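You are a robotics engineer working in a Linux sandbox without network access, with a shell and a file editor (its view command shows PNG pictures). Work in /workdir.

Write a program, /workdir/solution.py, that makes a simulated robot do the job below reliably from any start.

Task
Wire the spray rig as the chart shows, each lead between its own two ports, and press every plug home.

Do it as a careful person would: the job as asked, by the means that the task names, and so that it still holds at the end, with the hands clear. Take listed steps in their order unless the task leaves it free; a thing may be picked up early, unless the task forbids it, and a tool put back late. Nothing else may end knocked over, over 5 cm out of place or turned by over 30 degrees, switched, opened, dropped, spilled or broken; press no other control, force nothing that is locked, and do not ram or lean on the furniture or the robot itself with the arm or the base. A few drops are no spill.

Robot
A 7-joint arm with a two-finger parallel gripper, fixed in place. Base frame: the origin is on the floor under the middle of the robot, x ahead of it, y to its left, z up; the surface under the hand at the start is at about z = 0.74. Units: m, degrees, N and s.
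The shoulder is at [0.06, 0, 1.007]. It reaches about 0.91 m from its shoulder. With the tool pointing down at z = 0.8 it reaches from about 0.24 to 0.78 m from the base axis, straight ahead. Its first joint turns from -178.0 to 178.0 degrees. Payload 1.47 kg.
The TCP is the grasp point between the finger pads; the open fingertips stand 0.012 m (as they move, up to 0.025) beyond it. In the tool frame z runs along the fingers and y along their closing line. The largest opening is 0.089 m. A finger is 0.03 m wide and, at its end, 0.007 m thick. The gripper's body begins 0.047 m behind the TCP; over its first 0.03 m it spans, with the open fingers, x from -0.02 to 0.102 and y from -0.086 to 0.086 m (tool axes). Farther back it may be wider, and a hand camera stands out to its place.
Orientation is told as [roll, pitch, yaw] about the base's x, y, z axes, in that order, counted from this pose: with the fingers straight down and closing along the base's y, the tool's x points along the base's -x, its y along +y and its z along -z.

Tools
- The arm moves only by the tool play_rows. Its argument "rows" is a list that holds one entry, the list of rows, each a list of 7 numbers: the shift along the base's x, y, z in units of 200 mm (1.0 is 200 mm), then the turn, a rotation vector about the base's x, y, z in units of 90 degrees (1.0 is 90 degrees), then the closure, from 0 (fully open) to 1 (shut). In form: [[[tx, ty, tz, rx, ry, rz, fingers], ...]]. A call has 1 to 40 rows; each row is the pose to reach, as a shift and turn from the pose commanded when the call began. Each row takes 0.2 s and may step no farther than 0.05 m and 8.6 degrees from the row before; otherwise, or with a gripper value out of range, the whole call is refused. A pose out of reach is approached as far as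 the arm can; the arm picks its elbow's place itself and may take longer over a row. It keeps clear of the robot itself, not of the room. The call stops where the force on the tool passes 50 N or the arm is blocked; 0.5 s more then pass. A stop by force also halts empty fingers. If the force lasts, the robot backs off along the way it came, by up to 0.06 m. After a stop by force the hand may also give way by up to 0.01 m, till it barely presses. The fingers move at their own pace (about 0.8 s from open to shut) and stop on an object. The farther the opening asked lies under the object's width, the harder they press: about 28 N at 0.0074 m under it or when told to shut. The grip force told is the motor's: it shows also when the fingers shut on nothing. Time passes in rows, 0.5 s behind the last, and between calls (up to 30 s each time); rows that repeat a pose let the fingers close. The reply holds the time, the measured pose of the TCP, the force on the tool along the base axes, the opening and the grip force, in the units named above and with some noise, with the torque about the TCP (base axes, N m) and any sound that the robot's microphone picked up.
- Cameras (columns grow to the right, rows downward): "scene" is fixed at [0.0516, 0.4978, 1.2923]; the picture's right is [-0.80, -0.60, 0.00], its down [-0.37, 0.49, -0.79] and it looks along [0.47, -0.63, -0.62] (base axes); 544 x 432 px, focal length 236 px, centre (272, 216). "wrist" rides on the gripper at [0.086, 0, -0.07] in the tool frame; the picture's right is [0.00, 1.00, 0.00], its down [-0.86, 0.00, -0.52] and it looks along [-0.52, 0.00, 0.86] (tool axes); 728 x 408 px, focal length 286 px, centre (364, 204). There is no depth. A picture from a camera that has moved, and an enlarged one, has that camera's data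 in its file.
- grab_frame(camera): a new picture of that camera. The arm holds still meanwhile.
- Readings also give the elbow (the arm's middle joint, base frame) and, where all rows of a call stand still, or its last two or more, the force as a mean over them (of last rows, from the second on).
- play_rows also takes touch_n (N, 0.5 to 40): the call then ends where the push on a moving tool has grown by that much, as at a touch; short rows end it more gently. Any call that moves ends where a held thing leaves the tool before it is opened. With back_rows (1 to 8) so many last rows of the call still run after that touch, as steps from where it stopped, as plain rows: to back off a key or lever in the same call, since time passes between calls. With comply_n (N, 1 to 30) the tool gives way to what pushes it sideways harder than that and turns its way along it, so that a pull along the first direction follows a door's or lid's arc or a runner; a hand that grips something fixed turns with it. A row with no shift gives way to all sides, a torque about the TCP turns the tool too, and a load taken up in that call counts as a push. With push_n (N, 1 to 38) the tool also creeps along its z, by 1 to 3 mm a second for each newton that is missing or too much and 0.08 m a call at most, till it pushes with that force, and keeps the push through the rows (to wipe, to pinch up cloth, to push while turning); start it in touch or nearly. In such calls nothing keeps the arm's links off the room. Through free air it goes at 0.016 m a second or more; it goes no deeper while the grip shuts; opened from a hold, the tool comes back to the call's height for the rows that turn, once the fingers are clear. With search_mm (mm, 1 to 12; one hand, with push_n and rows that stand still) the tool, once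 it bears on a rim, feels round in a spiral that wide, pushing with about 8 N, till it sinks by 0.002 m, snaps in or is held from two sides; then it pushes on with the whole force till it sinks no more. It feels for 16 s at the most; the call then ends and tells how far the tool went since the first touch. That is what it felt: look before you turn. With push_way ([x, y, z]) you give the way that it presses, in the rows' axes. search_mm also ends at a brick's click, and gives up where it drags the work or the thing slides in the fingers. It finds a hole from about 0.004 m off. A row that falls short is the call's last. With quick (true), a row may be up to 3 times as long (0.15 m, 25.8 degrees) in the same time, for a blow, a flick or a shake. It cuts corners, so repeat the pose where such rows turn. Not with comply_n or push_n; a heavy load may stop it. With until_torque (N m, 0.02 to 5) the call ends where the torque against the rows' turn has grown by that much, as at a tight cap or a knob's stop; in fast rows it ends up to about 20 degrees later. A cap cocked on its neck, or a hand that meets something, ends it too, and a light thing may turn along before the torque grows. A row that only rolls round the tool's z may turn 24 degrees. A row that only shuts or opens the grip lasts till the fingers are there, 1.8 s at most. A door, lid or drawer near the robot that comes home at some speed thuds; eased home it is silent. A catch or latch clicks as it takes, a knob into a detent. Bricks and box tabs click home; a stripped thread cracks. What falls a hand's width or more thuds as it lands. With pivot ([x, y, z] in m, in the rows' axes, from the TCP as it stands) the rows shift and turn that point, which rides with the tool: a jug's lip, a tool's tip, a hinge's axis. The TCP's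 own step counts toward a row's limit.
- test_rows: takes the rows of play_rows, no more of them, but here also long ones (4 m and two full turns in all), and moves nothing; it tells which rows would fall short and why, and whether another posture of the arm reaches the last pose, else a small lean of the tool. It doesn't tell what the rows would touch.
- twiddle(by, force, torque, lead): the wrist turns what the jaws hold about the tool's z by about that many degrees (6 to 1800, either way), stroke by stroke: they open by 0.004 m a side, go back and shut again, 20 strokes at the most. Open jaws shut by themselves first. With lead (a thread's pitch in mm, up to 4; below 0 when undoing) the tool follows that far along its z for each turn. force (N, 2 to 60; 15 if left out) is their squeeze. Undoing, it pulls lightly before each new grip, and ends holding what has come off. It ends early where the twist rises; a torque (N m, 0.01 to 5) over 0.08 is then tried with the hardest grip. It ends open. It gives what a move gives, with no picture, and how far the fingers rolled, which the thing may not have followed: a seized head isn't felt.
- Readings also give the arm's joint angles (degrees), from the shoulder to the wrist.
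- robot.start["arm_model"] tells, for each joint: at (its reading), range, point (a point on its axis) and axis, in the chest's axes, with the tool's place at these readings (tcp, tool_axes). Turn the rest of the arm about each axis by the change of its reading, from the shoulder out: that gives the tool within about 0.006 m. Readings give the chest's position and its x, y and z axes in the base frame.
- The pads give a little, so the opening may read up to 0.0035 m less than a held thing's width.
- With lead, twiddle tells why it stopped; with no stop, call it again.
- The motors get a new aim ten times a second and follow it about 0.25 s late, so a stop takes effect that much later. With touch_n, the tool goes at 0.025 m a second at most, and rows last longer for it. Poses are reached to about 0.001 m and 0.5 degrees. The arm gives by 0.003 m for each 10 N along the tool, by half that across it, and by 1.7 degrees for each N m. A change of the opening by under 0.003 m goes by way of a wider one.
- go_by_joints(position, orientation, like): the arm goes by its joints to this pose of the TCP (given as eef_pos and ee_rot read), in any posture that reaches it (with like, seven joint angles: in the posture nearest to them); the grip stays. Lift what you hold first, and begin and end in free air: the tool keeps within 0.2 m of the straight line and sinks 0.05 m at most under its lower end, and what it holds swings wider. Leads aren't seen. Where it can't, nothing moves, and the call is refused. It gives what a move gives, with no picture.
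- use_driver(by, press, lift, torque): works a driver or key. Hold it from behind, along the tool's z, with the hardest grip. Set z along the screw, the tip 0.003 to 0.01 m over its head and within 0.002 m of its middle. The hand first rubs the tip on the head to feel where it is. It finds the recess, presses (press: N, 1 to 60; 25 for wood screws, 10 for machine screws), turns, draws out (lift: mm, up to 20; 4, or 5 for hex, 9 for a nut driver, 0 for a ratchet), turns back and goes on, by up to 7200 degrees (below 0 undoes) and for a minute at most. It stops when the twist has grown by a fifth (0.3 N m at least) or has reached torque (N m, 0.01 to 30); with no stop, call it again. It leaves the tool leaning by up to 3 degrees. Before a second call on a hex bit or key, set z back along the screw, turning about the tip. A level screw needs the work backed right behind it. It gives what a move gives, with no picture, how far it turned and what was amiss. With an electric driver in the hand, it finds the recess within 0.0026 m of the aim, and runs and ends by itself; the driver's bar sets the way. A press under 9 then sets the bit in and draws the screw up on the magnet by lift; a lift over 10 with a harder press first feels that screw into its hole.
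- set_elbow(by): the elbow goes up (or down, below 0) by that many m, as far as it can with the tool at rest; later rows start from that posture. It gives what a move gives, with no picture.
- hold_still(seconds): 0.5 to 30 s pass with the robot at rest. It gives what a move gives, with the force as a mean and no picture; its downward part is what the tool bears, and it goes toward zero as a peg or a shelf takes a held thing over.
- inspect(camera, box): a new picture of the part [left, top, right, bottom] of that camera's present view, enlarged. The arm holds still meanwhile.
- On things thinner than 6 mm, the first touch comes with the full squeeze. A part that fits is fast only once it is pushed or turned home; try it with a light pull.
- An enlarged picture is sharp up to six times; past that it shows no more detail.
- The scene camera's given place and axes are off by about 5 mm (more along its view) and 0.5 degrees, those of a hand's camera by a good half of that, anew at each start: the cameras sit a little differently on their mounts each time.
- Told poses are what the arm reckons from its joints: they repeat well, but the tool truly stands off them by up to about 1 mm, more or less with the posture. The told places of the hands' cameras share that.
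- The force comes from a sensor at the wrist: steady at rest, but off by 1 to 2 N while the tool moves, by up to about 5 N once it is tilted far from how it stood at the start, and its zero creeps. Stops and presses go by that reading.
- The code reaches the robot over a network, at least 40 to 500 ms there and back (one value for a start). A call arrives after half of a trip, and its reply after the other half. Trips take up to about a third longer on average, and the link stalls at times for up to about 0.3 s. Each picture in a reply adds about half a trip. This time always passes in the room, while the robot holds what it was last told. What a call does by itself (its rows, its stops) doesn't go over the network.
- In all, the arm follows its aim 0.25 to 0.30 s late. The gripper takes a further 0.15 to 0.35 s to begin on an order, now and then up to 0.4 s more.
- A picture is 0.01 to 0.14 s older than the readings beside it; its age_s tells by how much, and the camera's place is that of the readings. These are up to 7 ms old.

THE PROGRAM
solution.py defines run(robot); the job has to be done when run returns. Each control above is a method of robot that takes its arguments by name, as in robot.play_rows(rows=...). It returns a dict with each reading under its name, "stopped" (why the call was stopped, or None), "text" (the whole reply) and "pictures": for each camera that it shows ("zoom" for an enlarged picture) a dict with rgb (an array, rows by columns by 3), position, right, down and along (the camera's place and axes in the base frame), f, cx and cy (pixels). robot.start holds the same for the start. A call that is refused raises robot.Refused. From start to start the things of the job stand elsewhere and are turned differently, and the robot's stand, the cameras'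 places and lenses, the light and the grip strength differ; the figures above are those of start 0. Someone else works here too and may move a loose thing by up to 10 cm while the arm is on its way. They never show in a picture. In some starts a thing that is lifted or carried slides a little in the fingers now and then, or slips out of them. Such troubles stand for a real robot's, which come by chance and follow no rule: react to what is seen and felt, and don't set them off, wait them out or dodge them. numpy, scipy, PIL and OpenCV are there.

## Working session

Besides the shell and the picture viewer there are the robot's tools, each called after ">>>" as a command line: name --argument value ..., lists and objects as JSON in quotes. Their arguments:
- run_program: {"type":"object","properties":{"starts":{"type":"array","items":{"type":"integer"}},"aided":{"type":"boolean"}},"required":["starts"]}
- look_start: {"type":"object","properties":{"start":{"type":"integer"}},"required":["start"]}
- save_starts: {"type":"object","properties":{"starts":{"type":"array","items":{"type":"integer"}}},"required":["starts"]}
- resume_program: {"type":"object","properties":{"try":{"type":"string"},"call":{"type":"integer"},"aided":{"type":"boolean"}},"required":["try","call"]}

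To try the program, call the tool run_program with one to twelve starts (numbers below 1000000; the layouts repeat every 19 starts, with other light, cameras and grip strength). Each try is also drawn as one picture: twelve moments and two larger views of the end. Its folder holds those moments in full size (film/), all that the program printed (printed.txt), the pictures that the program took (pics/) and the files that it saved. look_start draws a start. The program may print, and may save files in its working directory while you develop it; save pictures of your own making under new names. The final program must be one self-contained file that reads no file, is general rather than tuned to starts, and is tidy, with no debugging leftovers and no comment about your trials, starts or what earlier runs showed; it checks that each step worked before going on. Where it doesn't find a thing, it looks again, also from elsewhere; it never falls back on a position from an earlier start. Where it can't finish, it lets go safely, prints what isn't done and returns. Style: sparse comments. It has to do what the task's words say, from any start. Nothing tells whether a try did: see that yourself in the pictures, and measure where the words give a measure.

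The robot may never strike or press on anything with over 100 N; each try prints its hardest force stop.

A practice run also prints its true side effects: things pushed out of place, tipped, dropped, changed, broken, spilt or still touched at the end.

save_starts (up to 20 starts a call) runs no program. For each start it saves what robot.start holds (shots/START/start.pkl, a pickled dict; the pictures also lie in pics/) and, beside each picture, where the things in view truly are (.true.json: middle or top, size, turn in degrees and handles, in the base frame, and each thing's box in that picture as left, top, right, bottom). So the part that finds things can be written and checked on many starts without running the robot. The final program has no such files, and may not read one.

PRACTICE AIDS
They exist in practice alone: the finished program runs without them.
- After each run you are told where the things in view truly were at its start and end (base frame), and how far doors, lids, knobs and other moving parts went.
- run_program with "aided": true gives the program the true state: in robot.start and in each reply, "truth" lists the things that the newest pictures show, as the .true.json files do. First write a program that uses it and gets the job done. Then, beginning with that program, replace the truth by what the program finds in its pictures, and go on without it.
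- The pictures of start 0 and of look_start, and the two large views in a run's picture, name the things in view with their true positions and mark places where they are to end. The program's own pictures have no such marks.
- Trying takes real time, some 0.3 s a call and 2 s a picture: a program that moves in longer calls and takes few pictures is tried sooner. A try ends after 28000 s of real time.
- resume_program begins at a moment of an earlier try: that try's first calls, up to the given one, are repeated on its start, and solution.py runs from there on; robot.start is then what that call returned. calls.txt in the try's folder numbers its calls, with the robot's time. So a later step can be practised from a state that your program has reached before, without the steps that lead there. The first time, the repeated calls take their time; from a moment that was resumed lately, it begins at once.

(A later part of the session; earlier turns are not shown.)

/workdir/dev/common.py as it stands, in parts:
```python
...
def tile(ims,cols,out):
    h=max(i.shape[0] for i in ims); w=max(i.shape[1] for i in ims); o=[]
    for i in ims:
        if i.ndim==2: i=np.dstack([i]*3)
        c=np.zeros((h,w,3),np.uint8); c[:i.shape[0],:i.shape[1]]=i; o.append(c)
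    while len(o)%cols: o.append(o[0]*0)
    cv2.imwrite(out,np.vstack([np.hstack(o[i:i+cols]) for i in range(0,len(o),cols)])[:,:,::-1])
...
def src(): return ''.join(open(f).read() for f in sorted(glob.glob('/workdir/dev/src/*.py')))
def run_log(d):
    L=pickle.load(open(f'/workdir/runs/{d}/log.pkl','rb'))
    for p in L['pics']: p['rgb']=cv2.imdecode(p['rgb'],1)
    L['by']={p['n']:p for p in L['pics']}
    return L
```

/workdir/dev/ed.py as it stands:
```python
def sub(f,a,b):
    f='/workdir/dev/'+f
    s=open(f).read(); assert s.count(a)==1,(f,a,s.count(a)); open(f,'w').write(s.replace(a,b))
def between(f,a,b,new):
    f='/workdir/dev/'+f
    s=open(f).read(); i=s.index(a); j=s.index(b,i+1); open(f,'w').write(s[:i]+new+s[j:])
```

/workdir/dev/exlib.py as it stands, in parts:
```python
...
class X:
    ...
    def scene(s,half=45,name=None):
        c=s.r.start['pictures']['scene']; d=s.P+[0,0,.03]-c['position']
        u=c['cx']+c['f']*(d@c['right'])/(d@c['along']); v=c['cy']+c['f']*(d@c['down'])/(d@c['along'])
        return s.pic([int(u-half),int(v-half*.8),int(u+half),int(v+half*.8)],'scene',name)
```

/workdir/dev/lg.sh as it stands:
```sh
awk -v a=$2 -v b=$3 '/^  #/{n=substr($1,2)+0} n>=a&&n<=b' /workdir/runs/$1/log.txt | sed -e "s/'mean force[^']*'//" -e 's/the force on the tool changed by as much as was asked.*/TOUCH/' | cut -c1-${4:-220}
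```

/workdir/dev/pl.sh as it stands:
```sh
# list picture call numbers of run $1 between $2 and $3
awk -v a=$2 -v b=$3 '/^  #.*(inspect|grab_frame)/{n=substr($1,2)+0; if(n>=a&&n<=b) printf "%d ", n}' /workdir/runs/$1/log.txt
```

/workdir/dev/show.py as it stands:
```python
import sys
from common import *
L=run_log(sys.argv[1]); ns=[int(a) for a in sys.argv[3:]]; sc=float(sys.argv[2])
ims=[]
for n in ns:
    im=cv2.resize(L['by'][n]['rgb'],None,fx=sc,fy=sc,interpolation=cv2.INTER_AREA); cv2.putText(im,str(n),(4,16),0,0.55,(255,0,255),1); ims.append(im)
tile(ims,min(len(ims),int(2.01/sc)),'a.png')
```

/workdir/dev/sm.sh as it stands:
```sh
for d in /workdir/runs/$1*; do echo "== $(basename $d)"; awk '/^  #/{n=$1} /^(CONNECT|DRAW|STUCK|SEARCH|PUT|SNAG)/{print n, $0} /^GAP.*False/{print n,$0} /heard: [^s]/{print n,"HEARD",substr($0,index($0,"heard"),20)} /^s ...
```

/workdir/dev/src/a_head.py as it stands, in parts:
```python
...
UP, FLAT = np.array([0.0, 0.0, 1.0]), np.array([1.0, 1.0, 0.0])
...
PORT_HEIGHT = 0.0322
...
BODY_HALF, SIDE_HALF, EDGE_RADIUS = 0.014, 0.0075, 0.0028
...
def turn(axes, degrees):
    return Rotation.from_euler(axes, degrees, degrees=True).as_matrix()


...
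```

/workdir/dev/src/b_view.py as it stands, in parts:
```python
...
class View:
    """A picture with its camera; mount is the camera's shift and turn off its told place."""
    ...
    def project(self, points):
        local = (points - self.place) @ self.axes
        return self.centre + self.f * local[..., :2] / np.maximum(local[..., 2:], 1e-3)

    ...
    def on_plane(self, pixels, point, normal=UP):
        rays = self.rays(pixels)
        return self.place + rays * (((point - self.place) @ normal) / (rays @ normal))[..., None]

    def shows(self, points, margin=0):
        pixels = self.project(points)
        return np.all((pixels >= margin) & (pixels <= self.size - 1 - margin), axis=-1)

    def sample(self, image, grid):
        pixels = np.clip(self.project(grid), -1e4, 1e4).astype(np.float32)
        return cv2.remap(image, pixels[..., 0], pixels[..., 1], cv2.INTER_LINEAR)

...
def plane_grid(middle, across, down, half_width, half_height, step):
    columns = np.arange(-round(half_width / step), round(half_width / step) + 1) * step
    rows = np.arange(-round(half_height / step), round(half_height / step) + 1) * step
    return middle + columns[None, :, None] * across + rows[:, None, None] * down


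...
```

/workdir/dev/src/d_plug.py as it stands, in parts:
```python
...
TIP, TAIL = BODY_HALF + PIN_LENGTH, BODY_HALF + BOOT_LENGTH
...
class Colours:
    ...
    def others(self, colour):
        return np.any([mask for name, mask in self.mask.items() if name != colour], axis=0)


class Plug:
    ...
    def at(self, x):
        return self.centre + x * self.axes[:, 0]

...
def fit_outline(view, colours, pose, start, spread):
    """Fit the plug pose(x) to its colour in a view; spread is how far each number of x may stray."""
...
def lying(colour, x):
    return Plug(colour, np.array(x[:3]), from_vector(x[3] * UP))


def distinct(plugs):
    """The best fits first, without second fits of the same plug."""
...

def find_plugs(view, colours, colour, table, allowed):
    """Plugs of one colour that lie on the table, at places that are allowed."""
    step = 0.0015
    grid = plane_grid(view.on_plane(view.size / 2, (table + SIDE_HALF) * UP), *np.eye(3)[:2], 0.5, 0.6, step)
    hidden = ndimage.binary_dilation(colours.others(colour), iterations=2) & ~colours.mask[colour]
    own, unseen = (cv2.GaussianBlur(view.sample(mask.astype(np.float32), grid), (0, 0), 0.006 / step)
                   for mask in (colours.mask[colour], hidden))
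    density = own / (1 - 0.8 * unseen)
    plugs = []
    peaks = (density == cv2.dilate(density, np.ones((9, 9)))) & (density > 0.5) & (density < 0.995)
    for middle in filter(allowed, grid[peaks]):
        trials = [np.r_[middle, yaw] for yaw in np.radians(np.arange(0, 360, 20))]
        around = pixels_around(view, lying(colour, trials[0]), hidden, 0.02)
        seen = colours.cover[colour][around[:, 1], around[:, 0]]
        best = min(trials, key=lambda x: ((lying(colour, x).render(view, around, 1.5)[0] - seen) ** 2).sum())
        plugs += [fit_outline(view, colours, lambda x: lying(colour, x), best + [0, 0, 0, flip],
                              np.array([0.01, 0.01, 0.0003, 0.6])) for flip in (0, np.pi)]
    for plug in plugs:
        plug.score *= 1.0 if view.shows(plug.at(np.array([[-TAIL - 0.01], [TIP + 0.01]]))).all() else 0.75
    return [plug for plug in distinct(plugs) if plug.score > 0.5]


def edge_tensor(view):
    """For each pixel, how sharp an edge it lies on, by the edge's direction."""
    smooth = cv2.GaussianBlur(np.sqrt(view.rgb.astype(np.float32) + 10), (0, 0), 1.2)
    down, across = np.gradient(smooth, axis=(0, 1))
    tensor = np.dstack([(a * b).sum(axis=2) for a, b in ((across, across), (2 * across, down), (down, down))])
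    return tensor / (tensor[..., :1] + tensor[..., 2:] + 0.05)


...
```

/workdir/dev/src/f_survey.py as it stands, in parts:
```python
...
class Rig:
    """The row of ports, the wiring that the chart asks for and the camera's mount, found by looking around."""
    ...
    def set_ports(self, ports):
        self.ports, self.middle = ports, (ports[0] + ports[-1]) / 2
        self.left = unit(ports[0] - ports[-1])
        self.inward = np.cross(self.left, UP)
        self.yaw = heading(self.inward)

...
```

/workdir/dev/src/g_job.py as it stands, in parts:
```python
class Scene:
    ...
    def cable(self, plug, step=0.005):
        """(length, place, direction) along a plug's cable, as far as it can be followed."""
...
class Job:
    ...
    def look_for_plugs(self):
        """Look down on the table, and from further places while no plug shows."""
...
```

```bash
cd /workdir/dev; sh sm.sh 010 | grep -A1 -E "start(7|9|15)$"; for s in 7 9 15; do echo "--- $s"; awk '/^  #/{n=$1} /^STEP/{print n, substr($0,1,260)}' ../runs/010_start$s/log.txt | head -14; done
```

```text
== 010_start15
#20 STUCK the red lead cannot be taken hold of;#24 STUCK the red lead cannot be taken hold of;#29 DRAW green 0.245 [ 0.6376 -0.5456] 3 [ 0.3285 -0.6285] 3;#30 STUCK out of reach;#35 DRAW green 0.105 [ 0.6148 -0.4433] 75 [ 0.4416 -0.5433] 75;#53 STUCK the red lead cannot be taken hold of;#57 STUCK the red lead cannot be taken hold of;#71 green 5 (0, 0);#83 STUCK out of reach;#98 PUT blue [ 0.4858 -0.2186] 112 [ 0.4258 -0.1147] 112;#108 DRAW blue 0.025 [ 0.5547 -0.1834] 132 [ 0.5201 -0.2034] 92;#136 PUT blue [ 0.5202 -0.1541] 118 [ 0.4636 -0.0975] 118;#155 yellow 2 (1, 0);#177 yellow 6 (1, -15);#189 STUCK out of reach;#194 DRAW green 0.115 [ 0.5209 -0.3616] 143 [ 0.3609 -0.3616] 143;#202 STUCK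 the fingers did not shut on the cable alone;#209 STUCK the red lead cannot be taken hold of;#214 DRAW blue 0.025 [ 0.6038 -0.3715] 73 [ 0.5472 -0.428 ] 113;#232 DRAW blue 0.095 [ 0.5431 -0.3228] 115 [ 0.4331 -0.5133] 115;#256 short 0.003 0.0045;#261 blue 1 (0, 0);#265 GAP 0.0087 False;#266 SEARCH 0.0009 True;#283 blue 4 (1, 0);#294 STUCK the red lead cannot be taken hold of;#299 STUCK out of reach;#304 DRAW green 0.025 [ 0.6014 -0.4127] -20 [ 0.5414 -0.4127] -20;#305 STUCK out of reach;#309 STUCK the red lead cannot be taken hold of;#313 STUCK the red lead cannot be taken hold of;#318 STUCK out of reach;
--
== 010_start7
#21 DRAW red 0.17 [0.5881 0.1457] 132 [0.3563 0.2078] 132;#39 DRAW green 0.075 [ 0.6176 -0.3096] 61 [ 0.5976 -0.275 ] 101;#57 STUCK the green lead cannot be taken hold of;#61 STUCK the green lead cannot be taken hold of;#76 PUT blue [ 0.4732 -0.2144] 100 [ 0.3332 -0.2144] 100;#96 PUT blue [ 0.5184 -0.2068] 93 [ 0.4025 -0.2379] 93;#116 yellow 2 (1, 0);#139 yellow 6 (1, -15);#151 DRAW green 0.025 [ 0.5895 -0.2413] 69 [ 0.4905 -0.3403] 69;#162 SNAG [ 0.5 -0.3 -0.3];#166 SNAG [ 2.5  0.3 -0.9];#183 red 0 (1, 0);#204 red 3 (1, 0);#225 green 5 (0, 0);#237 DRAW green 0.025 [ 0.6174 -0.2334] 59 [ 0.5274 -0.3892] 59;#246 SNAG [ 0.4  0.2 -0.3];#251 HEARD heard: pop'];#265 STUCK the plug does not sit well in the fingers;#291 STUCK the plug does not sit well in the fingers;#304 short 0.0091 0.0045;#304 STUCK the fingers came down on something;#321 STUCK the plug does not sit well in the fingers;#329 DRAW green 0.045 [ 0.5564 -0.3399] 199 [ 0.5564 -0.2799] 199;#358 PUT yellow [ 0.5746 -0.3103] 327 [ 0.5246 -0.3969] 287;#378 green 7 (0, 0);#400 yellow 6 (1, -15);#421 blue 4 (0, 0);#442 blue 1 (0, 0);
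--
== 010_start9
#21 DRAW green 0.125 [ 0.6178 -0.3206] 75 [ 0.4481 -0.4903] 75;#50 PUT yellow [0.4751 0.0209] 278 [0.4544 0.0982] 278;#69 red 0 (1, 0);#91 PUT yellow [0.5226 0.0288] 279 [0.5226 0.1088] 279;#111 red 3 (1, 0);#133 blue 4 (0, 0);#154 blue 1 (0, 0);#165 STUCK the green lead cannot be taken hold of;#170 DRAW yellow 0.025 [0.5342 0.1365] 266 [0.5497 0.1944] 266;#199 yellow 2 (1, 0);#211 STUCK the yellow lead cannot be taken hold of;#215 STUCK the yellow lead cannot be taken hold of;#220 DRAW green 0.025 [ 0.5113 -0.4018] 60 [ 0.4513 -0.4018] 60;#249 green 7 (0, -15);#270 green 5 (0, 0);#287 short 0.0089 0.0045;#287 STUCK the fingers came down on something;#299 short 0.0012 0.0045;#307 yellow 6 (1, -30);
--- 7
#20 STEP [(0.08, 'd', 'r', [0.701, 0.024], -116, 0.81), (0.08, 'd', 'r', [0.634, 0.014], -116, 0.85), (0.13, 'd', 'g', [0.657, -0.219], 67, 0.77), (0.18, 'd', 'y', [0.604, -0.129], -112, 0.85), (0.73, 'w', 'g', [0.615, -0.198], 73, 0.77), (0.78, 'w', 'b', [0.517, 
#38 STEP [(0.13, 'd', 'g', [0.657, -0.219], 67, 0.78), (0.69, 'w', 'y', [0.601, -0.118], -89, 0.85), (0.69, 'w', 'y', [0.559, -0.109], -107, 0.84), (0.72, 'w', 'r', [0.457, 0.101], -109, 0.79), (0.73, 'w', 'g', [0.615, -0.198], 73, 0.77), (0.74, 'w', 'r', [0.584, 
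#57 STEP [(0.15, 'd', 'g', [0.635, -0.185], -121, 0.6), (0.69, 'w', 'y', [0.601, -0.119], -89, 0.85), (0.69, 'w', 'y', [0.559, -0.109], -107, 0.84), (0.7, 'd', 'g', [0.611, -0.199], 61, 0.78), (0.72, 'w', 'r', [0.458, 0.101], -109, 0.78), (0.74, 'w', 'r', [0.584, 
#61 STEP [(0.15, 'd', 'g', [0.635, -0.185], -121, 0.62), (0.69, 'w', 'y', [0.601, -0.119], -89, 0.85), (0.69, 'w', 'y', [0.559, -0.109], -107, 0.84), (0.7, 'd', 'g', [0.611, -0.199], 61, 0.78), (0.72, 'w', 'r', [0.458, 0.101], -109, 0.79), (0.74, 'w', 'r', [0.584,
#65 STEP [(0.15, 'd', 'g', [0.635, -0.185], -120, 0.61), (0.69, 'w', 'y', [0.601, -0.119], -89, 0.85), (0.69, 'w', 'y', [0.559, -0.109], -107, 0.84), (0.7, 'd', 'g', [0.611, -0.199], 61, 0.79), (0.72, 'w', 'r', [0.458, 0.101], -109, 0.78), (0.74, 'w', 'r', [0.584,
#85 STEP [(0.15, 'd', 'g', [0.635, -0.185], -120, 0.6), (0.69, 'w', 'y', [0.601, -0.119], -89, 0.85), (0.69, 'w', 'y', [0.559, -0.109], -107, 0.85), (0.7, 'd', 'g', [0.611, -0.198], 61, 0.78), (0.72, 'w', 'r', [0.457, 0.101], -109, 0.79), (0.74, 'w', 'r', [0.584, 
#105 STEP [(0.15, 'd', 'g', [0.636, -0.185], -119, 0.59), (0.69, 'w', 'y', [0.601, -0.118], -89, 0.85), (0.69, 'w', 'y', [0.559, -0.109], -107, 0.84), (0.7, 'd', 'g', [0.611, -0.198], 61, 0.79), (0.72, 'w', 'r', [0.458, 0.101], -109, 0.78), (0.74, 'w', 'r', [0.584,
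#127 STEP [(0.15, 'd', 'g', [0.635, -0.185], -121, 0.64), (0.43, 'w', 'y', [0.559, -0.109], -105, 0.84), (0.7, 'd', 'g', [0.611, -0.199], 61, 0.78), (0.72, 'w', 'r', [0.458, 0.1], -112, 0.79), (0.74, 'w', 'r', [0.577, 0.057], -80, 0.76), (0.91, 'w', 'b', [0.401, -0
#150 STEP [(0.15, 'd', 'g', [0.635, -0.185], -120, 0.61), (0.7, 'd', 'g', [0.611, -0.198], 61, 0.78), (0.73, 'w', 'r', [0.566, 0.057], -76, 0.74), (0.74, 'w', 'r', [0.458, 0.1], -113, 0.8), (0.91, 'w', 'b', [0.401, -0.223], 105, 0.71), (0.91, 'w', 'b', [0.335, -0.2
#173 STEP [(0.15, 'd', 'g', [0.635, -0.19], 74, 0.77), (0.73, 'w', 'r', [0.566, 0.057], -77, 0.75), (0.74, 'w', 'r', [0.458, 0.1], -113, 0.8), (0.76, 'w', 'g', [0.55, -0.26], 67, 0.74), (0.91, 'w', 'b', [0.401, -0.223], 104, 0.72), (0.91, 'w', 'b', [0.334, -0.212],
#194 STEP [(0.15, 'd', 'g', [0.635, -0.19], 74, 0.77), (0.54, 'w', 'r', [0.463, 0.094], -135, 0.81), (0.76, 'w', 'g', [0.551, -0.26], 67, 0.75), (0.91, 'w', 'b', [0.401, -0.224], 105, 0.71), (0.91, 'w', 'b', [0.335, -0.213], 112, 0.69), (1.04, 'd', 'r', [0.463, 0.0
#215 STEP [(0.15, 'd', 'g', [0.635, -0.19], 74, 0.77), (0.76, 'w', 'g', [0.551, -0.259], 67, 0.75), (0.91, 'w', 'b', [0.401, -0.223], 105, 0.71), (0.91, 'w', 'b', [0.335, -0.212], 112, 0.69), (1.16, 'd', 'g', [0.551, -0.259], 67, 0.75), (1.41, 'd', 'b', [0.401, -0.
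#236 STEP [(-0.15, 'd', 'g', [0.638, -0.189], 67, 0.75), (0.91, 'w', 'b', [0.401, -0.223], 105, 0.71), (0.91, 'w', 'b', [0.335, -0.212], 112, 0.7), (1.41, 'd', 'b', [0.401, -0.223], 105, 0.71), (1.41, 'd', 'b', [0.335, -0.212], 112, 0.7)]
#255 STEP [(0.38, 'w', 'g', [0.607, -0.299], 48, 0.76), (0.88, 'd', 'g', [0.607, -0.299], 48, 0.76), (0.91, 'w', 'b', [0.401, -0.223], 104, 0.71), (0.91, 'w', 'b', [0.335, -0.212], 112, 0.69), (1.41, 'd', 'b', [0.401, -0.223], 104, 0.71), (1.41, 'd', 'b', [0.335, -
--- 9
#20 STEP [(0.12, 'd', 'g', [0.666, -0.18], 71, 0.81), (0.68, 'w', 'r', [0.609, -0.097], -69, 0.85), (0.68, 'w', 'r', [0.565, -0.114], -70, 0.85), (0.72, 'w', 'g', [0.62, -0.165], 71, 0.79), (0.78, 'w', 'y', [0.478, 0.009], -82, 0.8), (0.8, 'w', 'y', [0.525, 0.016]
#38 STEP [(0.68, 'w', 'r', [0.61, -0.097], -70, 0.85), (0.68, 'w', 'r', [0.565, -0.114], -69, 0.86), (0.77, 'w', 'y', [0.478, 0.009], -82, 0.8), (0.8, 'w', 'y', [0.526, 0.016], -82, 0.81), (0.81, 'w', 'b', [0.491, -0.262], 57, 0.8), (0.81, 'w', 'b', [0.45, -0.236]
#59 STEP [(0.68, 'w', 'r', [0.61, -0.097], -69, 0.85), (0.68, 'w', 'r', [0.565, -0.114], -70, 0.85), (0.78, 'w', 'y', [0.457, 0.084], -75, 0.76), (0.8, 'w', 'y', [0.525, 0.017], -81, 0.81), (0.81, 'w', 'b', [0.491, -0.262], 57, 0.8), (0.81, 'w', 'b', [0.45, -0.236
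#80 STEP [(0.42, 'w', 'r', [0.571, 0.008], -87, 0.82), (0.77, 'w', 'y', [0.526, 0.017], -81, 0.81), (0.78, 'w', 'y', [0.457, 0.084], -75, 0.76), (0.81, 'w', 'b', [0.491, -0.262], 57, 0.79), (0.81, 'w', 'b', [0.451, -0.236], 57, 0.77), (0.83, 'd', 'g', [0.521, -0.3
#100 STEP [(0.42, 'w', 'r', [0.57, 0.008], -87, 0.82), (0.77, 'w', 'y', [0.526, 0.094], -89, 0.78), (0.78, 'w', 'y', [0.454, 0.081], -100, 0.76), (0.81, 'w', 'b', [0.491, -0.262], 57, 0.8), (0.81, 'w', 'b', [0.45, -0.236], 57, 0.77), (0.83, 'd', 'g', [0.521, -0.335
#122 STEP [(0.81, 'w', 'b', [0.491, -0.262], 57, 0.8), (0.81, 'w', 'b', [0.451, -0.236], 57, 0.78), (0.82, 'd', 'y', [0.528, 0.088], -99, 0.78), (0.83, 'd', 'g', [0.521, -0.335], 25, 0.0), (0.83, 'd', 'g', [0.52, -0.351], 114, 0.53), (0.9, 'w', 'y', [0.496, 0.028],
#144 STEP [(0.55, 'w', 'b', [0.449, -0.233], 47, 0.76), (0.81, 'd', 'g', [0.535, -0.333], 43, 0.0), (0.81, 'd', 'g', [0.535, -0.359], 62, 0.66), (0.82, 'd', 'y', [0.527, 0.088], -99, 0.76), (0.9, 'w', 'y', [0.495, 0.028], -75, 0.81), (1.05, 'd', 'b', [0.449, -0.233
#165 STEP [(0.81, 'd', 'g', [0.537, -0.333], 1, 0.0), (0.81, 'd', 'g', [0.535, -0.359], 69, 0.62), (0.82, 'd', 'y', [0.528, 0.088], -99, 0.77), (0.9, 'w', 'y', [0.496, 0.028], -74, 0.79), (1.27, 'd', 'y', [0.496, 0.028], -74, 0.79), (1.59, 'w', 'g', [0.537, -0.333]
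#169 STEP [(0.82, 'd', 'y', [0.528, 0.088], -99, 0.76), (0.9, 'w', 'y', [0.496, 0.028], -75, 0.79), (1.27, 'd', 'y', [0.496, 0.028], -75, 0.79), (1.6, 'w', 'y', [0.528, 0.088], -99, 0.76)]
#188 STEP [(0.74, 'w', 'y', [0.554, 0.141], -93, 0.76), (0.77, 'w', 'y', [0.496, 0.028], -75, 0.81), (1.24, 'd', 'y', [0.554, 0.141], -93, 0.76), (1.24, 'd', 'y', [0.496, 0.028], -75, 0.81)]
#211 STEP [(0.55, 'd', 'y', [0.503, 0.009], 124, 0.64), (0.81, 'd', 'g', [0.537, -0.332], -4, 0.0), (0.81, 'd', 'g', [0.534, -0.353], 103, 0.52), (1.3, 'w', 'y', [0.503, 0.009], 124, 0.64), (1.56, 'w', 'g', [0.534, -0.353], 103, 0.52), (1.59, 'w', 'g', [0.537, -0.3
#215 STEP [(0.55, 'd', 'y', [0.503, 0.009], 124, 0.63), (1.3, 'w', 'y', [0.503, 0.009], 124, 0.63)]
#219 STEP [(0.55, 'd', 'y', [0.503, 0.009], 124, 0.64), (0.81, 'd', 'g', [0.537, -0.332], -19, 0.0), (0.81, 'd', 'g', [0.535, -0.359], 62, 0.65), (1.3, 'w', 'y', [0.503, 0.009], 124, 0.64), (1.59, 'w', 'g', [0.537, -0.332], -19, 0.0), (1.59, 'w', 'g', [0.535, -0.35
#237 STEP [(0.55, 'd', 'y', [0.502, 0.009], 123, 0.63), (0.78, 'w', 'g', [0.517, -0.359], 49, 0.74), (0.78, 'w', 'g', [0.478, -0.358], 64, 0.76), (1.28, 'd', 'g', [0.517, -0.359], 49, 0.74), (1.28, 'd', 'g', [0.478, -0.358], 64, 0.76), (1.3, 'w', 'y', [0.502, 0.009
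--- 15
#20 STEP [(0.12, 'd', 'r', [0.661, -0.138], -124, 0.88), (0.13, 'd', 'r', [0.625, -0.109], -126, 0.88), (0.13, 'd', 'g', [0.655, -0.3], 112, 0.78), (0.13, 'd', 'g', [0.61, -0.319], 112, 0.77), (0.74, 'w', 'y', [0.557, -0.089], -89, 0.84), (0.74, 'w', 'y', [0.509, 
#24 STEP [(0.12, 'd', 'r', [0.66, -0.138], -124, 0.88), (0.13, 'd', 'r', [0.624, -0.109], -127, 0.88), (0.13, 'd', 'g', [0.655, -0.301], 112, 0.78), (0.13, 'd', 'g', [0.61, -0.319], 112, 0.76), (0.74, 'w', 'y', [0.557, -0.089], -89, 0.83), (0.74, 'w', 'y', [0.509,
#28 STEP [(0.12, 'd', 'r', [0.661, -0.137], -124, 0.88), (0.13, 'd', 'r', [0.625, -0.109], -126, 0.88), (0.13, 'd', 'g', [0.655, -0.301], 113, 0.78), (0.13, 'd', 'g', [0.61, -0.318], 112, 0.76), (0.74, 'w', 'y', [0.558, -0.089], -89, 0.84), (0.74, 'w', 'y', [0.51,
#34 STEP [(0.12, 'd', 'r', [0.66, -0.138], -124, 0.87), (0.13, 'd', 'r', [0.624, -0.109], -127, 0.88), (0.13, 'd', 'g', [0.655, -0.301], 112, 0.78), (0.13, 'd', 'g', [0.61, -0.319], 112, 0.75), (0.74, 'w', 'y', [0.557, -0.089], -89, 0.84), (0.74, 'w', 'y', [0.509,
#53 STEP [(0.12, 'd', 'r', [0.661, -0.138], -124, 0.88), (0.13, 'd', 'r', [0.625, -0.109], -126, 0.88), (0.68, 'w', 'g', [0.481, -0.416], 84, 0.7), (0.69, 'w', 'g', [0.622, -0.38], 72, 0.78), (0.73, 'w', 'y', [0.558, -0.089], -89, 0.84), (0.74, 'w', 'y', [0.509, -
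#57 STEP [(0.12, 'd', 'r', [0.661, -0.138], -124, 0.88), (0.13, 'd', 'r', [0.625, -0.109], -126, 0.87), (0.68, 'w', 'g', [0.481, -0.416], 84, 0.69), (0.69, 'w', 'g', [0.622, -0.38], 72, 0.77), (0.74, 'w', 'y', [0.557, -0.089], -89, 0.84), (0.74, 'w', 'y', [0.509, 
#61 STEP [(0.12, 'd', 'r', [0.661, -0.138], -124, 0.88), (0.13, 'd', 'r', [0.624, -0.109], -126, 0.88), (0.68, 'w', 'g', [0.481, -0.416], 84, 0.69), (0.69, 'w', 'g', [0.622, -0.38], 72, 0.77), (0.74, 'w', 'y', [0.557, -0.089], -89, 0.84), (0.74, 'w', 'y', [0.509, 
#82 STEP [(0.12, 'd', 'r', [0.661, -0.138], -124, 0.88), (0.13, 'd', 'r', [0.625, -0.109], -126, 0.88), (0.34, 'w', 'g', [0.648, -0.401], 37, 0.8), (0.74, 'w', 'y', [0.558, -0.089], -89, 0.82), (0.74, 'w', 'y', [0.509, -0.09], -89, 0.83), (0.77, 'w', 'b', [0.526, 
#87 STEP [(0.12, 'd', 'r', [0.661, -0.138], -124, 0.87), (0.13, 'd', 'r', [0.625, -0.109], -126, 0.88), (0.34, 'w', 'g', [0.648, -0.401], 37, 0.79), (0.73, 'w', 'y', [0.558, -0.089], -89, 0.83), (0.74, 'w', 'y', [0.51, -0.09], -89, 0.83), (0.77, 'w', 'b', [0.526, 
#107 STEP [(0.12, 'd', 'r', [0.661, -0.138], -124, 0.88), (0.13, 'd', 'r', [0.625, -0.109], -126, 0.88), (0.28, 'd', 'b', [0.52, -0.149], 137, 0.79), (0.34, 'w', 'g', [0.648, -0.41], -6, 0.79), (0.73, 'w', 'y', [0.558, -0.089], -89, 0.83), (0.74, 'w', 'y', [0.509, 
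#125 STEP [(0.12, 'd', 'r', [0.66, -0.138], -124, 0.88), (0.13, 'd', 'r', [0.624, -0.109], -126, 0.87), (0.34, 'w', 'g', [0.648, -0.41], -7, 0.78), (0.74, 'w', 'y', [0.557, -0.089], -89, 0.83), (0.74, 'w', 'y', [0.509, -0.09], -89, 0.83), (0.78, 'w', 'b', [0.514, -
#145 STEP [(0.12, 'd', 'r', [0.66, -0.138], -124, 0.88), (0.13, 'd', 'r', [0.624, -0.109], -126, 0.87), (0.34, 'w', 'g', [0.648, -0.41], -6, 0.78), (0.74, 'w', 'y', [0.557, -0.089], -89, 0.84), (0.74, 'w', 'y', [0.509, -0.09], -89, 0.83), (0.84, 'd', 'g', [0.648, -
#166 STEP [(0.12, 'd', 'r', [0.661, -0.138], -124, 0.88), (0.13, 'd', 'r', [0.625, -0.109], -126, 0.88), (0.34, 'w', 'g', [0.648, -0.41], -6, 0.79), (0.49, 'w', 'y', [0.507, -0.094], -68, 0.84), (0.84, 'd', 'g', [0.648, -0.41], -6, 0.79), (0.84, 'w', 'b', [0.458, -
#188 STEP [(0.12, 'd', 'r', [0.661, -0.138], -124, 0.88), (0.13, 'd', 'r', [0.625, -0.109], -126, 0.88), (0.34, 'w', 'g', [0.648, -0.41], -6, 0.79), (0.84, 'd', 'g', [0.648, -0.41], -6, 0.79)]
```

```bash
cd /workdir/dev; sh pl.sh 010_start15 17 60; python3 show.py 010_start15 1 19 20 52 53
```

```text
19 20 23 24 27 28 33 34 37 45 52 53 56 57 60 
```

View /workdir/dev/a.png

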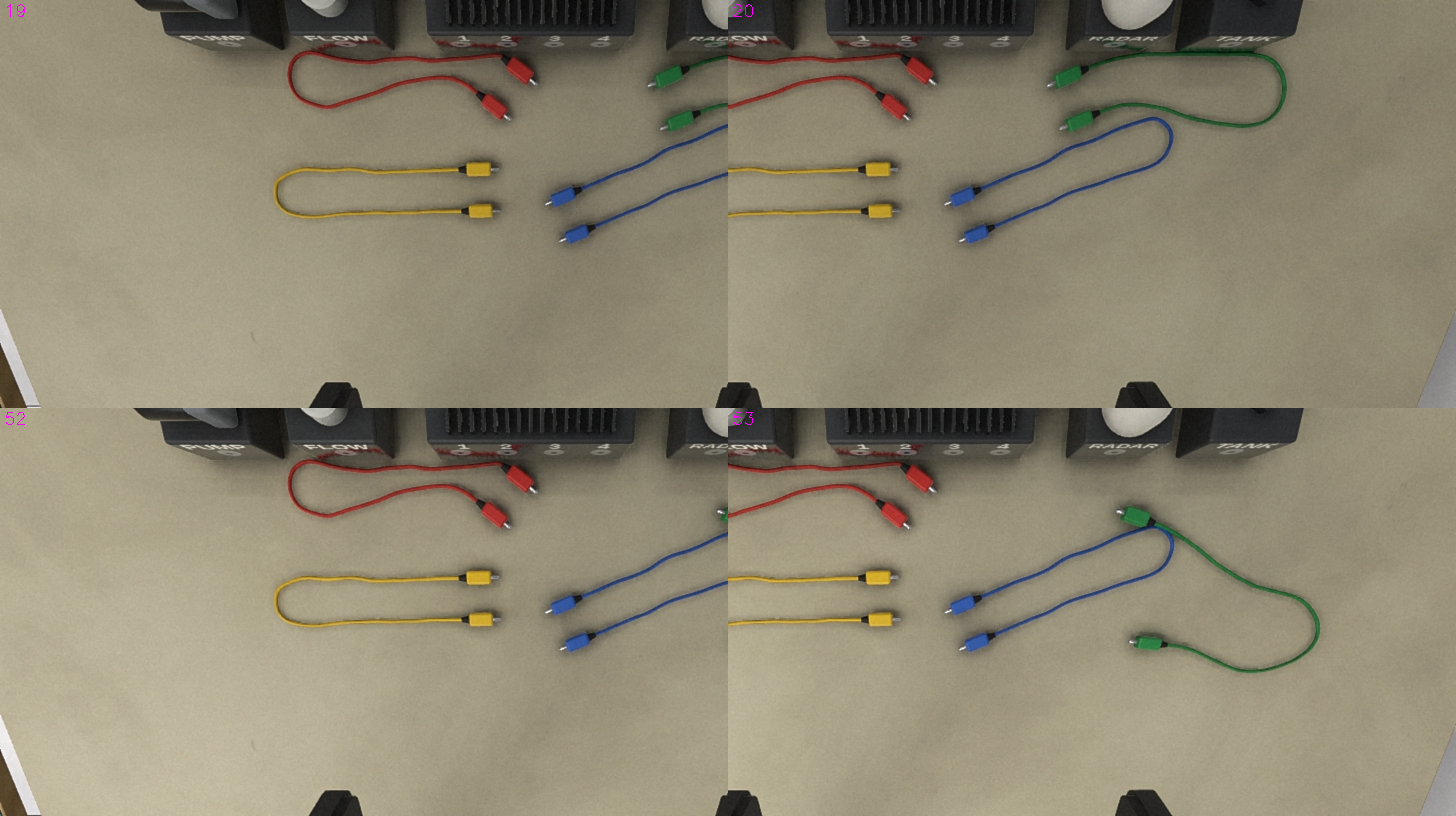

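```bash
cd /workdir/dev; cat > off.py <<'EOF'
from common import *
import sys,time
np.set_printoptions(precision=3,suppress=True,linewidth=200)
def log(*a): print(*a)
exec(src())
WIR=dict(red=[0,3],yellow=[2,6],green=[5,7],blue=[1,4])
class FakeArm(Arm):
    def __init__(s): s.shoulder=np.array([.06,0,1.007])
    def reaches(s,*w): return all(np.hypot(*p.place[:2])<.78 for p in w)
def job_of(run,home=()):
    L=run_log(run); rig=Rig.__new__(Rig); rig.mount=L['mount']; rig.set_ports(L['ports']); rig.table=rig.middle[2]-PORT_HEIGHT; rig.wiring=WIR
    R=globals()['Rig']; globals()['Rig']=lambda a:rig
    j=Job(FakeArm()); globals()['Rig']=R; j.home=set(home); j.L=L
    return j
def look(j,n):
    it=itertools.cycle([n-1,n]); j.go_above=lambda *a,**k:None; j.arm.window=lambda *a:None
    j.view=lambda box=None:View(j.L['by'][next(it)],j.rig.mount)
    j.look_for_plugs()
def crop(j,n,x,half=50,z=4,plugs=()):
    v=View(j.L['by'][n],j.rig.mount); im=cv2.copyMakeBorder(v.rgb,half,half,half,half,0); u=np.clip(v.project(np.r_[x[:2],.7475]),0,v.size-1).astype(int)
    im=cv2.resize(im[u[1]:u[1]+2*half,u[0]:u[0]+2*half],None,fx=z,fy=z,interpolation=cv2.INTER_CUBIC)
    for p in plugs:
        a,b=[tuple(((v.project(q)-u+half+.5)*z).astype(int).tolist()) for q in (p.centre,p.at(.014))]; cv2.arrowedLine(im,a,b,(255,0,255),1)
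    return im
EOF
cat > t9.py <<'EOF'
from off import *
ims=[]
for run,n,c,x,home in (('010_start7',57,'green',(.635,-.185),()),('010_start9',211,'yellow',(.503,.009),(0,3,1,4,2)),('010_start9',165,'green',(.535,-.35),(0,3,1,4)),('010_start9',38,'green',(.535,-.35),())):
    j=job_of(run,home); look(j,n)
    for p in j.scene.plugs[c]:
        q=Plug(c,p.centre,p.axes@turn('z',180))
        print(run,n,p.centre,round(p.yaw),round(p.score,2),len(j.scene.cable(p)),len(j.scene.cable(q)))
    ims.append(crop(j,n if x[1]<-.1 else n-1,x,40,4,j.scene.plugs[c]))
tile(ims,4,'a.png')
EOF
python3 t9.py
```

```text
010_start7 57 [ 0.612 -0.198  0.748] 61 0.78 97 5
010_start7 57 [ 0.636 -0.184  0.748] -121 0.6 0 106
010_start9 211 [0.502 0.008 0.746] 124 0.64 0 106
010_start9 165 [ 0.534 -0.36   0.746] 67 0.63 102 117
010_start9 165 [ 0.536 -0.335  0.746] 37 0.0 107 0
010_start9 38 [ 0.519 -0.353  0.746] 113 0.51 109 113
010_start9 38 [ 0.52  -0.336  0.746] 39 0.0 107 0
```

View /workdir/dev/a.png

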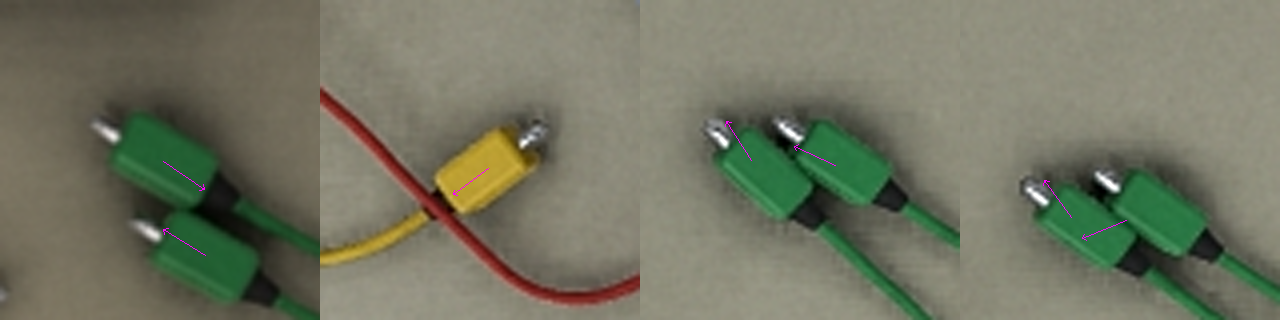

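```bash
cd /workdir/dev; cp -r src src_010; python3 t8.py 010; cat > e1.py <<'EOF'
from ed import *
between('src/d_plug.py','def find_plugs(','def edge_tensor(','''def plug_guesses(view, colours, colour, table, allowed):
    """Rough poses at which a patch of one colour has the shape of a plug's body."""
    step = 0.0015
    grid = plane_grid(view.on_plane(view.size / 2, (table + SIDE_HALF) * UP), *np.eye(3)[:2], 0.5, 0.6, step)
    own = colours.mask[colour].astype(np.float32)
    in_sight = 1 - 0.8 * ndimage.binary_dilation(colours.others(colour), iterations=2) * (1 - own)
    density = np.divide(*(cv2.GaussianBlur(view.sample(image, grid), (0, 0), 0.006 / step) for image in (own, in_sight)))
    peaks = (density == cv2.dilate(density, np.ones((9, 9)))) & (density > 0.5) & (density < 0.999)
    patch = plane_grid(np.zeros(3), *np.eye(3)[:2], BODY_HALF + 0.006, SIDE_HALF + 0.006, step).reshape(-1, 3)
    inside = np.all(np.abs(patch[:, :2]) < (BODY_HALF + 0.0005, SIDE_HALF + 0.0005), axis=1)
    guesses = []
    for peak, yaw in itertools.product(filter(allowed, grid[peaks]), range(0, 180, 12)):
        middles = plane_grid(peak, *np.eye(3)[:2], 0.018, 0.018, step).reshape(-1, 1, 3)
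        shown, open_ = (view.sample(image, middles + patch @ turn("z", -yaw)) for image in (own, in_sight))
        body, rim = (shown[:, part].sum(axis=1) / (open_[:, part].sum(axis=1) + 1) for part in (inside, ~inside))
        score = (body - 0.6 * rim).reshape(25, 25)
        for i in np.flatnonzero((score == ndimage.maximum_filter(score, 7)) & (score > 0.55)):
            guesses.append(Plug(colour, middles[i, 0], turn("z", yaw), score.flat[i]))
    return [guess for guess in distinct(guesses) if allowed(guess.centre)][:6]


def find_plugs(view, colours, colour, table, allowed):
    """Plugs of one colour that lie on the table, at places that are allowed."""
    plugs = [fit_outline(view, colours, lambda x: lying(colour, x), [*guess.centre, np.radians(guess.yaw + flip)],
                         np.array([0.004, 0.004, 0.0003, 0.25]))
             for guess in plug_guesses(view, colours, colour, table, allowed) for flip in (0, 180)]
    for plug in plugs:
        plug.score *= 1.0 if view.shows(plug.at(np.array([[-TAIL - 0.01], [TIP + 0.01]]))).all() else 0.75
    return [plug for plug in distinct(plugs) if plug.score > 0.5]


''')
EOF
python3 e1.py; python3 t8.py 010; cp a.png b.png; python3 t9.py
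```

```text
197 [0.505 0.684 0.78 ] 0.10522999707609415 16
203 [0.513 0.695 0.778] 0.42922102846205235 5
010_start7 57 [ 0.612 -0.198  0.748] 61 0.78 97 5
010_start7 57 [ 0.636 -0.184  0.748] 62 0.77 106 0
010_start9 211 [0.502 0.008 0.746] 124 0.64 0 106
010_start9 165 [ 0.532 -0.34   0.746] 51 0.73 106 0
010_start9 165 [ 0.534 -0.361  0.746] 62 0.72 102 117
010_start9 38 [ 0.517 -0.342  0.746] 57 0.73 105 0
010_start9 38 [ 0.52  -0.361  0.746] 61 0.7 105 114<string>:390: RuntimeWarning: invalid value encountered in divide
<string>:390: RuntimeWarning: invalid value encountered in divide
```

View /workdir/dev/b.png

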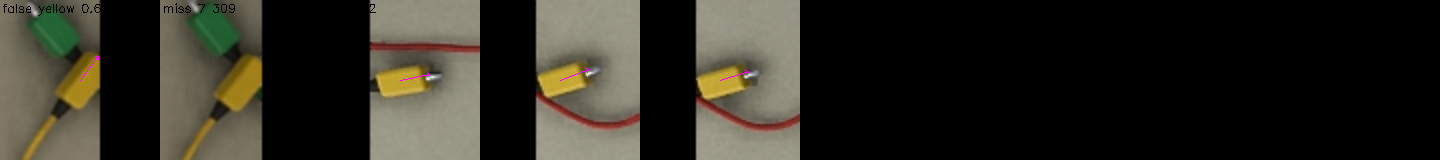

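```bash
cd /workdir/dev; sh lg.sh 010_start7 238 252 200 | grep -v STEP; sh lg.sh 010_start7 160 170 200 | grep -v STEP
```

```text
  #238 play  475.7 [0.6351, -0.2031, 0.9257] [0.0, 0.1, 58.8] F [0.2, -0.5, -0.2] w 0.0238 [-15, 29, -5, 84, 2, 66, 100] []
  #239 inspect
  #240 play  477.8 [0.6183, -0.2336, 0.8273] [-0.1, 0.1, 58.8] F [0.2, -0.3, -0.2] w 0.0156 [-17, 34, -6, 92, 4, 52, 95] 
  #241 play {'touch_n': 4} 481.2 [0.6168, -0.2339, 0.7859] [0.0, 0.1, 58.8] F [0.1, -0.6, -0.1] w 0.0156 [-19, 38, -4, 94, 3, 47, 96] []
  #242 play  482.2 [0.6185, -0.2345, 0.7862] [0.0, 0.1, 58.8] F [0.2, -0.4, -0.1] w 0.0156 [-19, 38, -4, 93, 3, 48, 96] 
  #243 play {'touch_n': 2.5} 485.4 [0.6181, -0.2338, 0.7653] [0.0, 0.1, 58.8] F [-0.1, -0.2, 0.3] w 0.0156 [-19, 40, -4, 93, 3, 45, 96] ["stopped in row 13: TOUCH
short -0.0007 0.0
  #244 play  486.4 [0.6184, -0.234, 0.7663] [0.0, 0.1, 58.8] F [-0.2, -0.4, -0.2] w 0.0156 [-18, 40, -4, 93, 3, 45, 96] 
  #245 play  488.2 [0.6184, -0.234, 0.7663] [0.0, 0.1, 58.8] F [0.1, -0.4, -0.1] w 0.0031 [-18, 40, -4, 93, 3, 45, 96] []
  #246 play {'touch_n': 3.5} 495.5 [0.5599, -0.3348, 0.8005] [-0.1, -0.1, 59.0] F [0.4, 0.2, -0.3] w 0.0031 [-28, 36, -7, 94, 5, 49, 83] ["stopped in row 6: TOUCH
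SNAG [ 0.4  0.2 -0.3]
  #247 grab_frame
pic False
  #248 play {'touch_n': 3} 498.2 [0.5609, -0.3335, 0.7687] [-0.2, -0.2, 58.6] F [2.3, 1.3, 1.0] w 0.0031 [-28, 39, -6, 95, 6, 45, 83] 
  #249 play  499.8 [0.5602, -0.3334, 0.7694] [-0.2, -0.3, 58.6] F [1.5, 1.1, 0.9] w 0.016 [-28, 39, -6, 95, 6, 45, 83] []
  #250 play {'touch_n': 3.5} 502.7 [0.5602, -0.3335, 0.8286] [-0.2, -0.4, 58.7] F [1.8, 1.6, -1.0] w 0.016 [-27, 33, -7, 94, 6, 52, 83] 
  #251 play  504.8 [0.56, -0.333, 0.9394] [-0.1, -0.2, 58.6] F [0.0, -0.5, 0.0] w 0.0164 [-26, 26, -9, 85, 4, 67, 84] ['heard: pop']
  #252 go_b  508.3 [0.4945, -0.1007, 1.1911] [0.0, 13.1, 180.0] F [-0.1, -0.3, -0.2] w 0.0164 [-13, -13, -1, 97, 2, 82, -14] 
  #160 play  302.3 [0.59, -0.2417, 0.7665] [0.0, 0.3, 69.0] F [0.2, -0.5, 0.0] w 0.016 [-20, 36, -5, 100, 4, 42, 84] 
  #161 play  303.9 [0.5901, -0.2418, 0.7665] [0.0, 0.3, 69.0] F [0.2, -0.4, 0.0] w 0.0031 [-20, 36, -5, 100, 4, 42, 84] []
  #162 play {'touch_n': 3.5} 309.8 [0.5342, -0.3064, 0.8058] [-0.2, 0.0, 69.2] F [0.5, -0.3, -0.3] w 0.0031 [-26, 29, -7, 105, 5, 45, 74] ["stopped in row 6: TOUCH
SNAG [ 0.5 -0.3 -0.3]
  #163 grab_frame
pic False
  #164 play {'touch_n': 3} 312.7 [0.5351, -0.3058, 0.7678] [-0.2, 0.0, 69.3] F [0.6, 0.1, 0.2] w 0.0031 [-26, 33, -6, 105, 5, 40, 74] 
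  #165 play  314.3 [0.5352, -0.3057, 0.7679] [-0.3, 0.0, 69.3] F [1.1, 0.0, -0.1] w 0.016 [-26, 33, -6, 105, 5, 40, 74] []
  #166 play {'touch_n': 3.5} 317.3 [0.5369, -0.3051, 0.8177] [-0.4, -0.2, 69.6] F [2.5, 0.3, -0.9] w 0.016 [-25, 28, -7, 104, 5, 46, 74] ["stopped in row 2: TOUCH
SNAG [ 2.5  0.3 -0.9]
  #167 play {'touch_n': 7.0} 319.0 [0.5466, -0.3023, 0.8171] [-0.1, 0.2, 69.1] F [0.4, -0.6, 0.0] w 0.0164 [-24, 29, -7, 102, 5, 47, 75] []
  #168 play {'touch_n': 3.5} 321.9 [0.5457, -0.3023, 0.8779] [-0.1, 0.2, 69.1] F [0.3, -0.5, -0.3] w 0.0164 [-24, 24, -8, 99, 4, 55, 76] 
  #169 play  322.9 [0.5458, -0.3024, 0.9399] [0.0, 0.2, 69.1] F [0.2, -0.5, -0.4] w 0.0164 [-23, 21, -9, 94, 3, 64, 76] 
  #170 go_b  325.5 [0.4943, -0.1003, 1.1918] [0.0, 12.8, -179.9] F [0.2, -0.2, 0.0] w 0.0164 [-16, -12, 1, 97, 3, 83, -15] 
```

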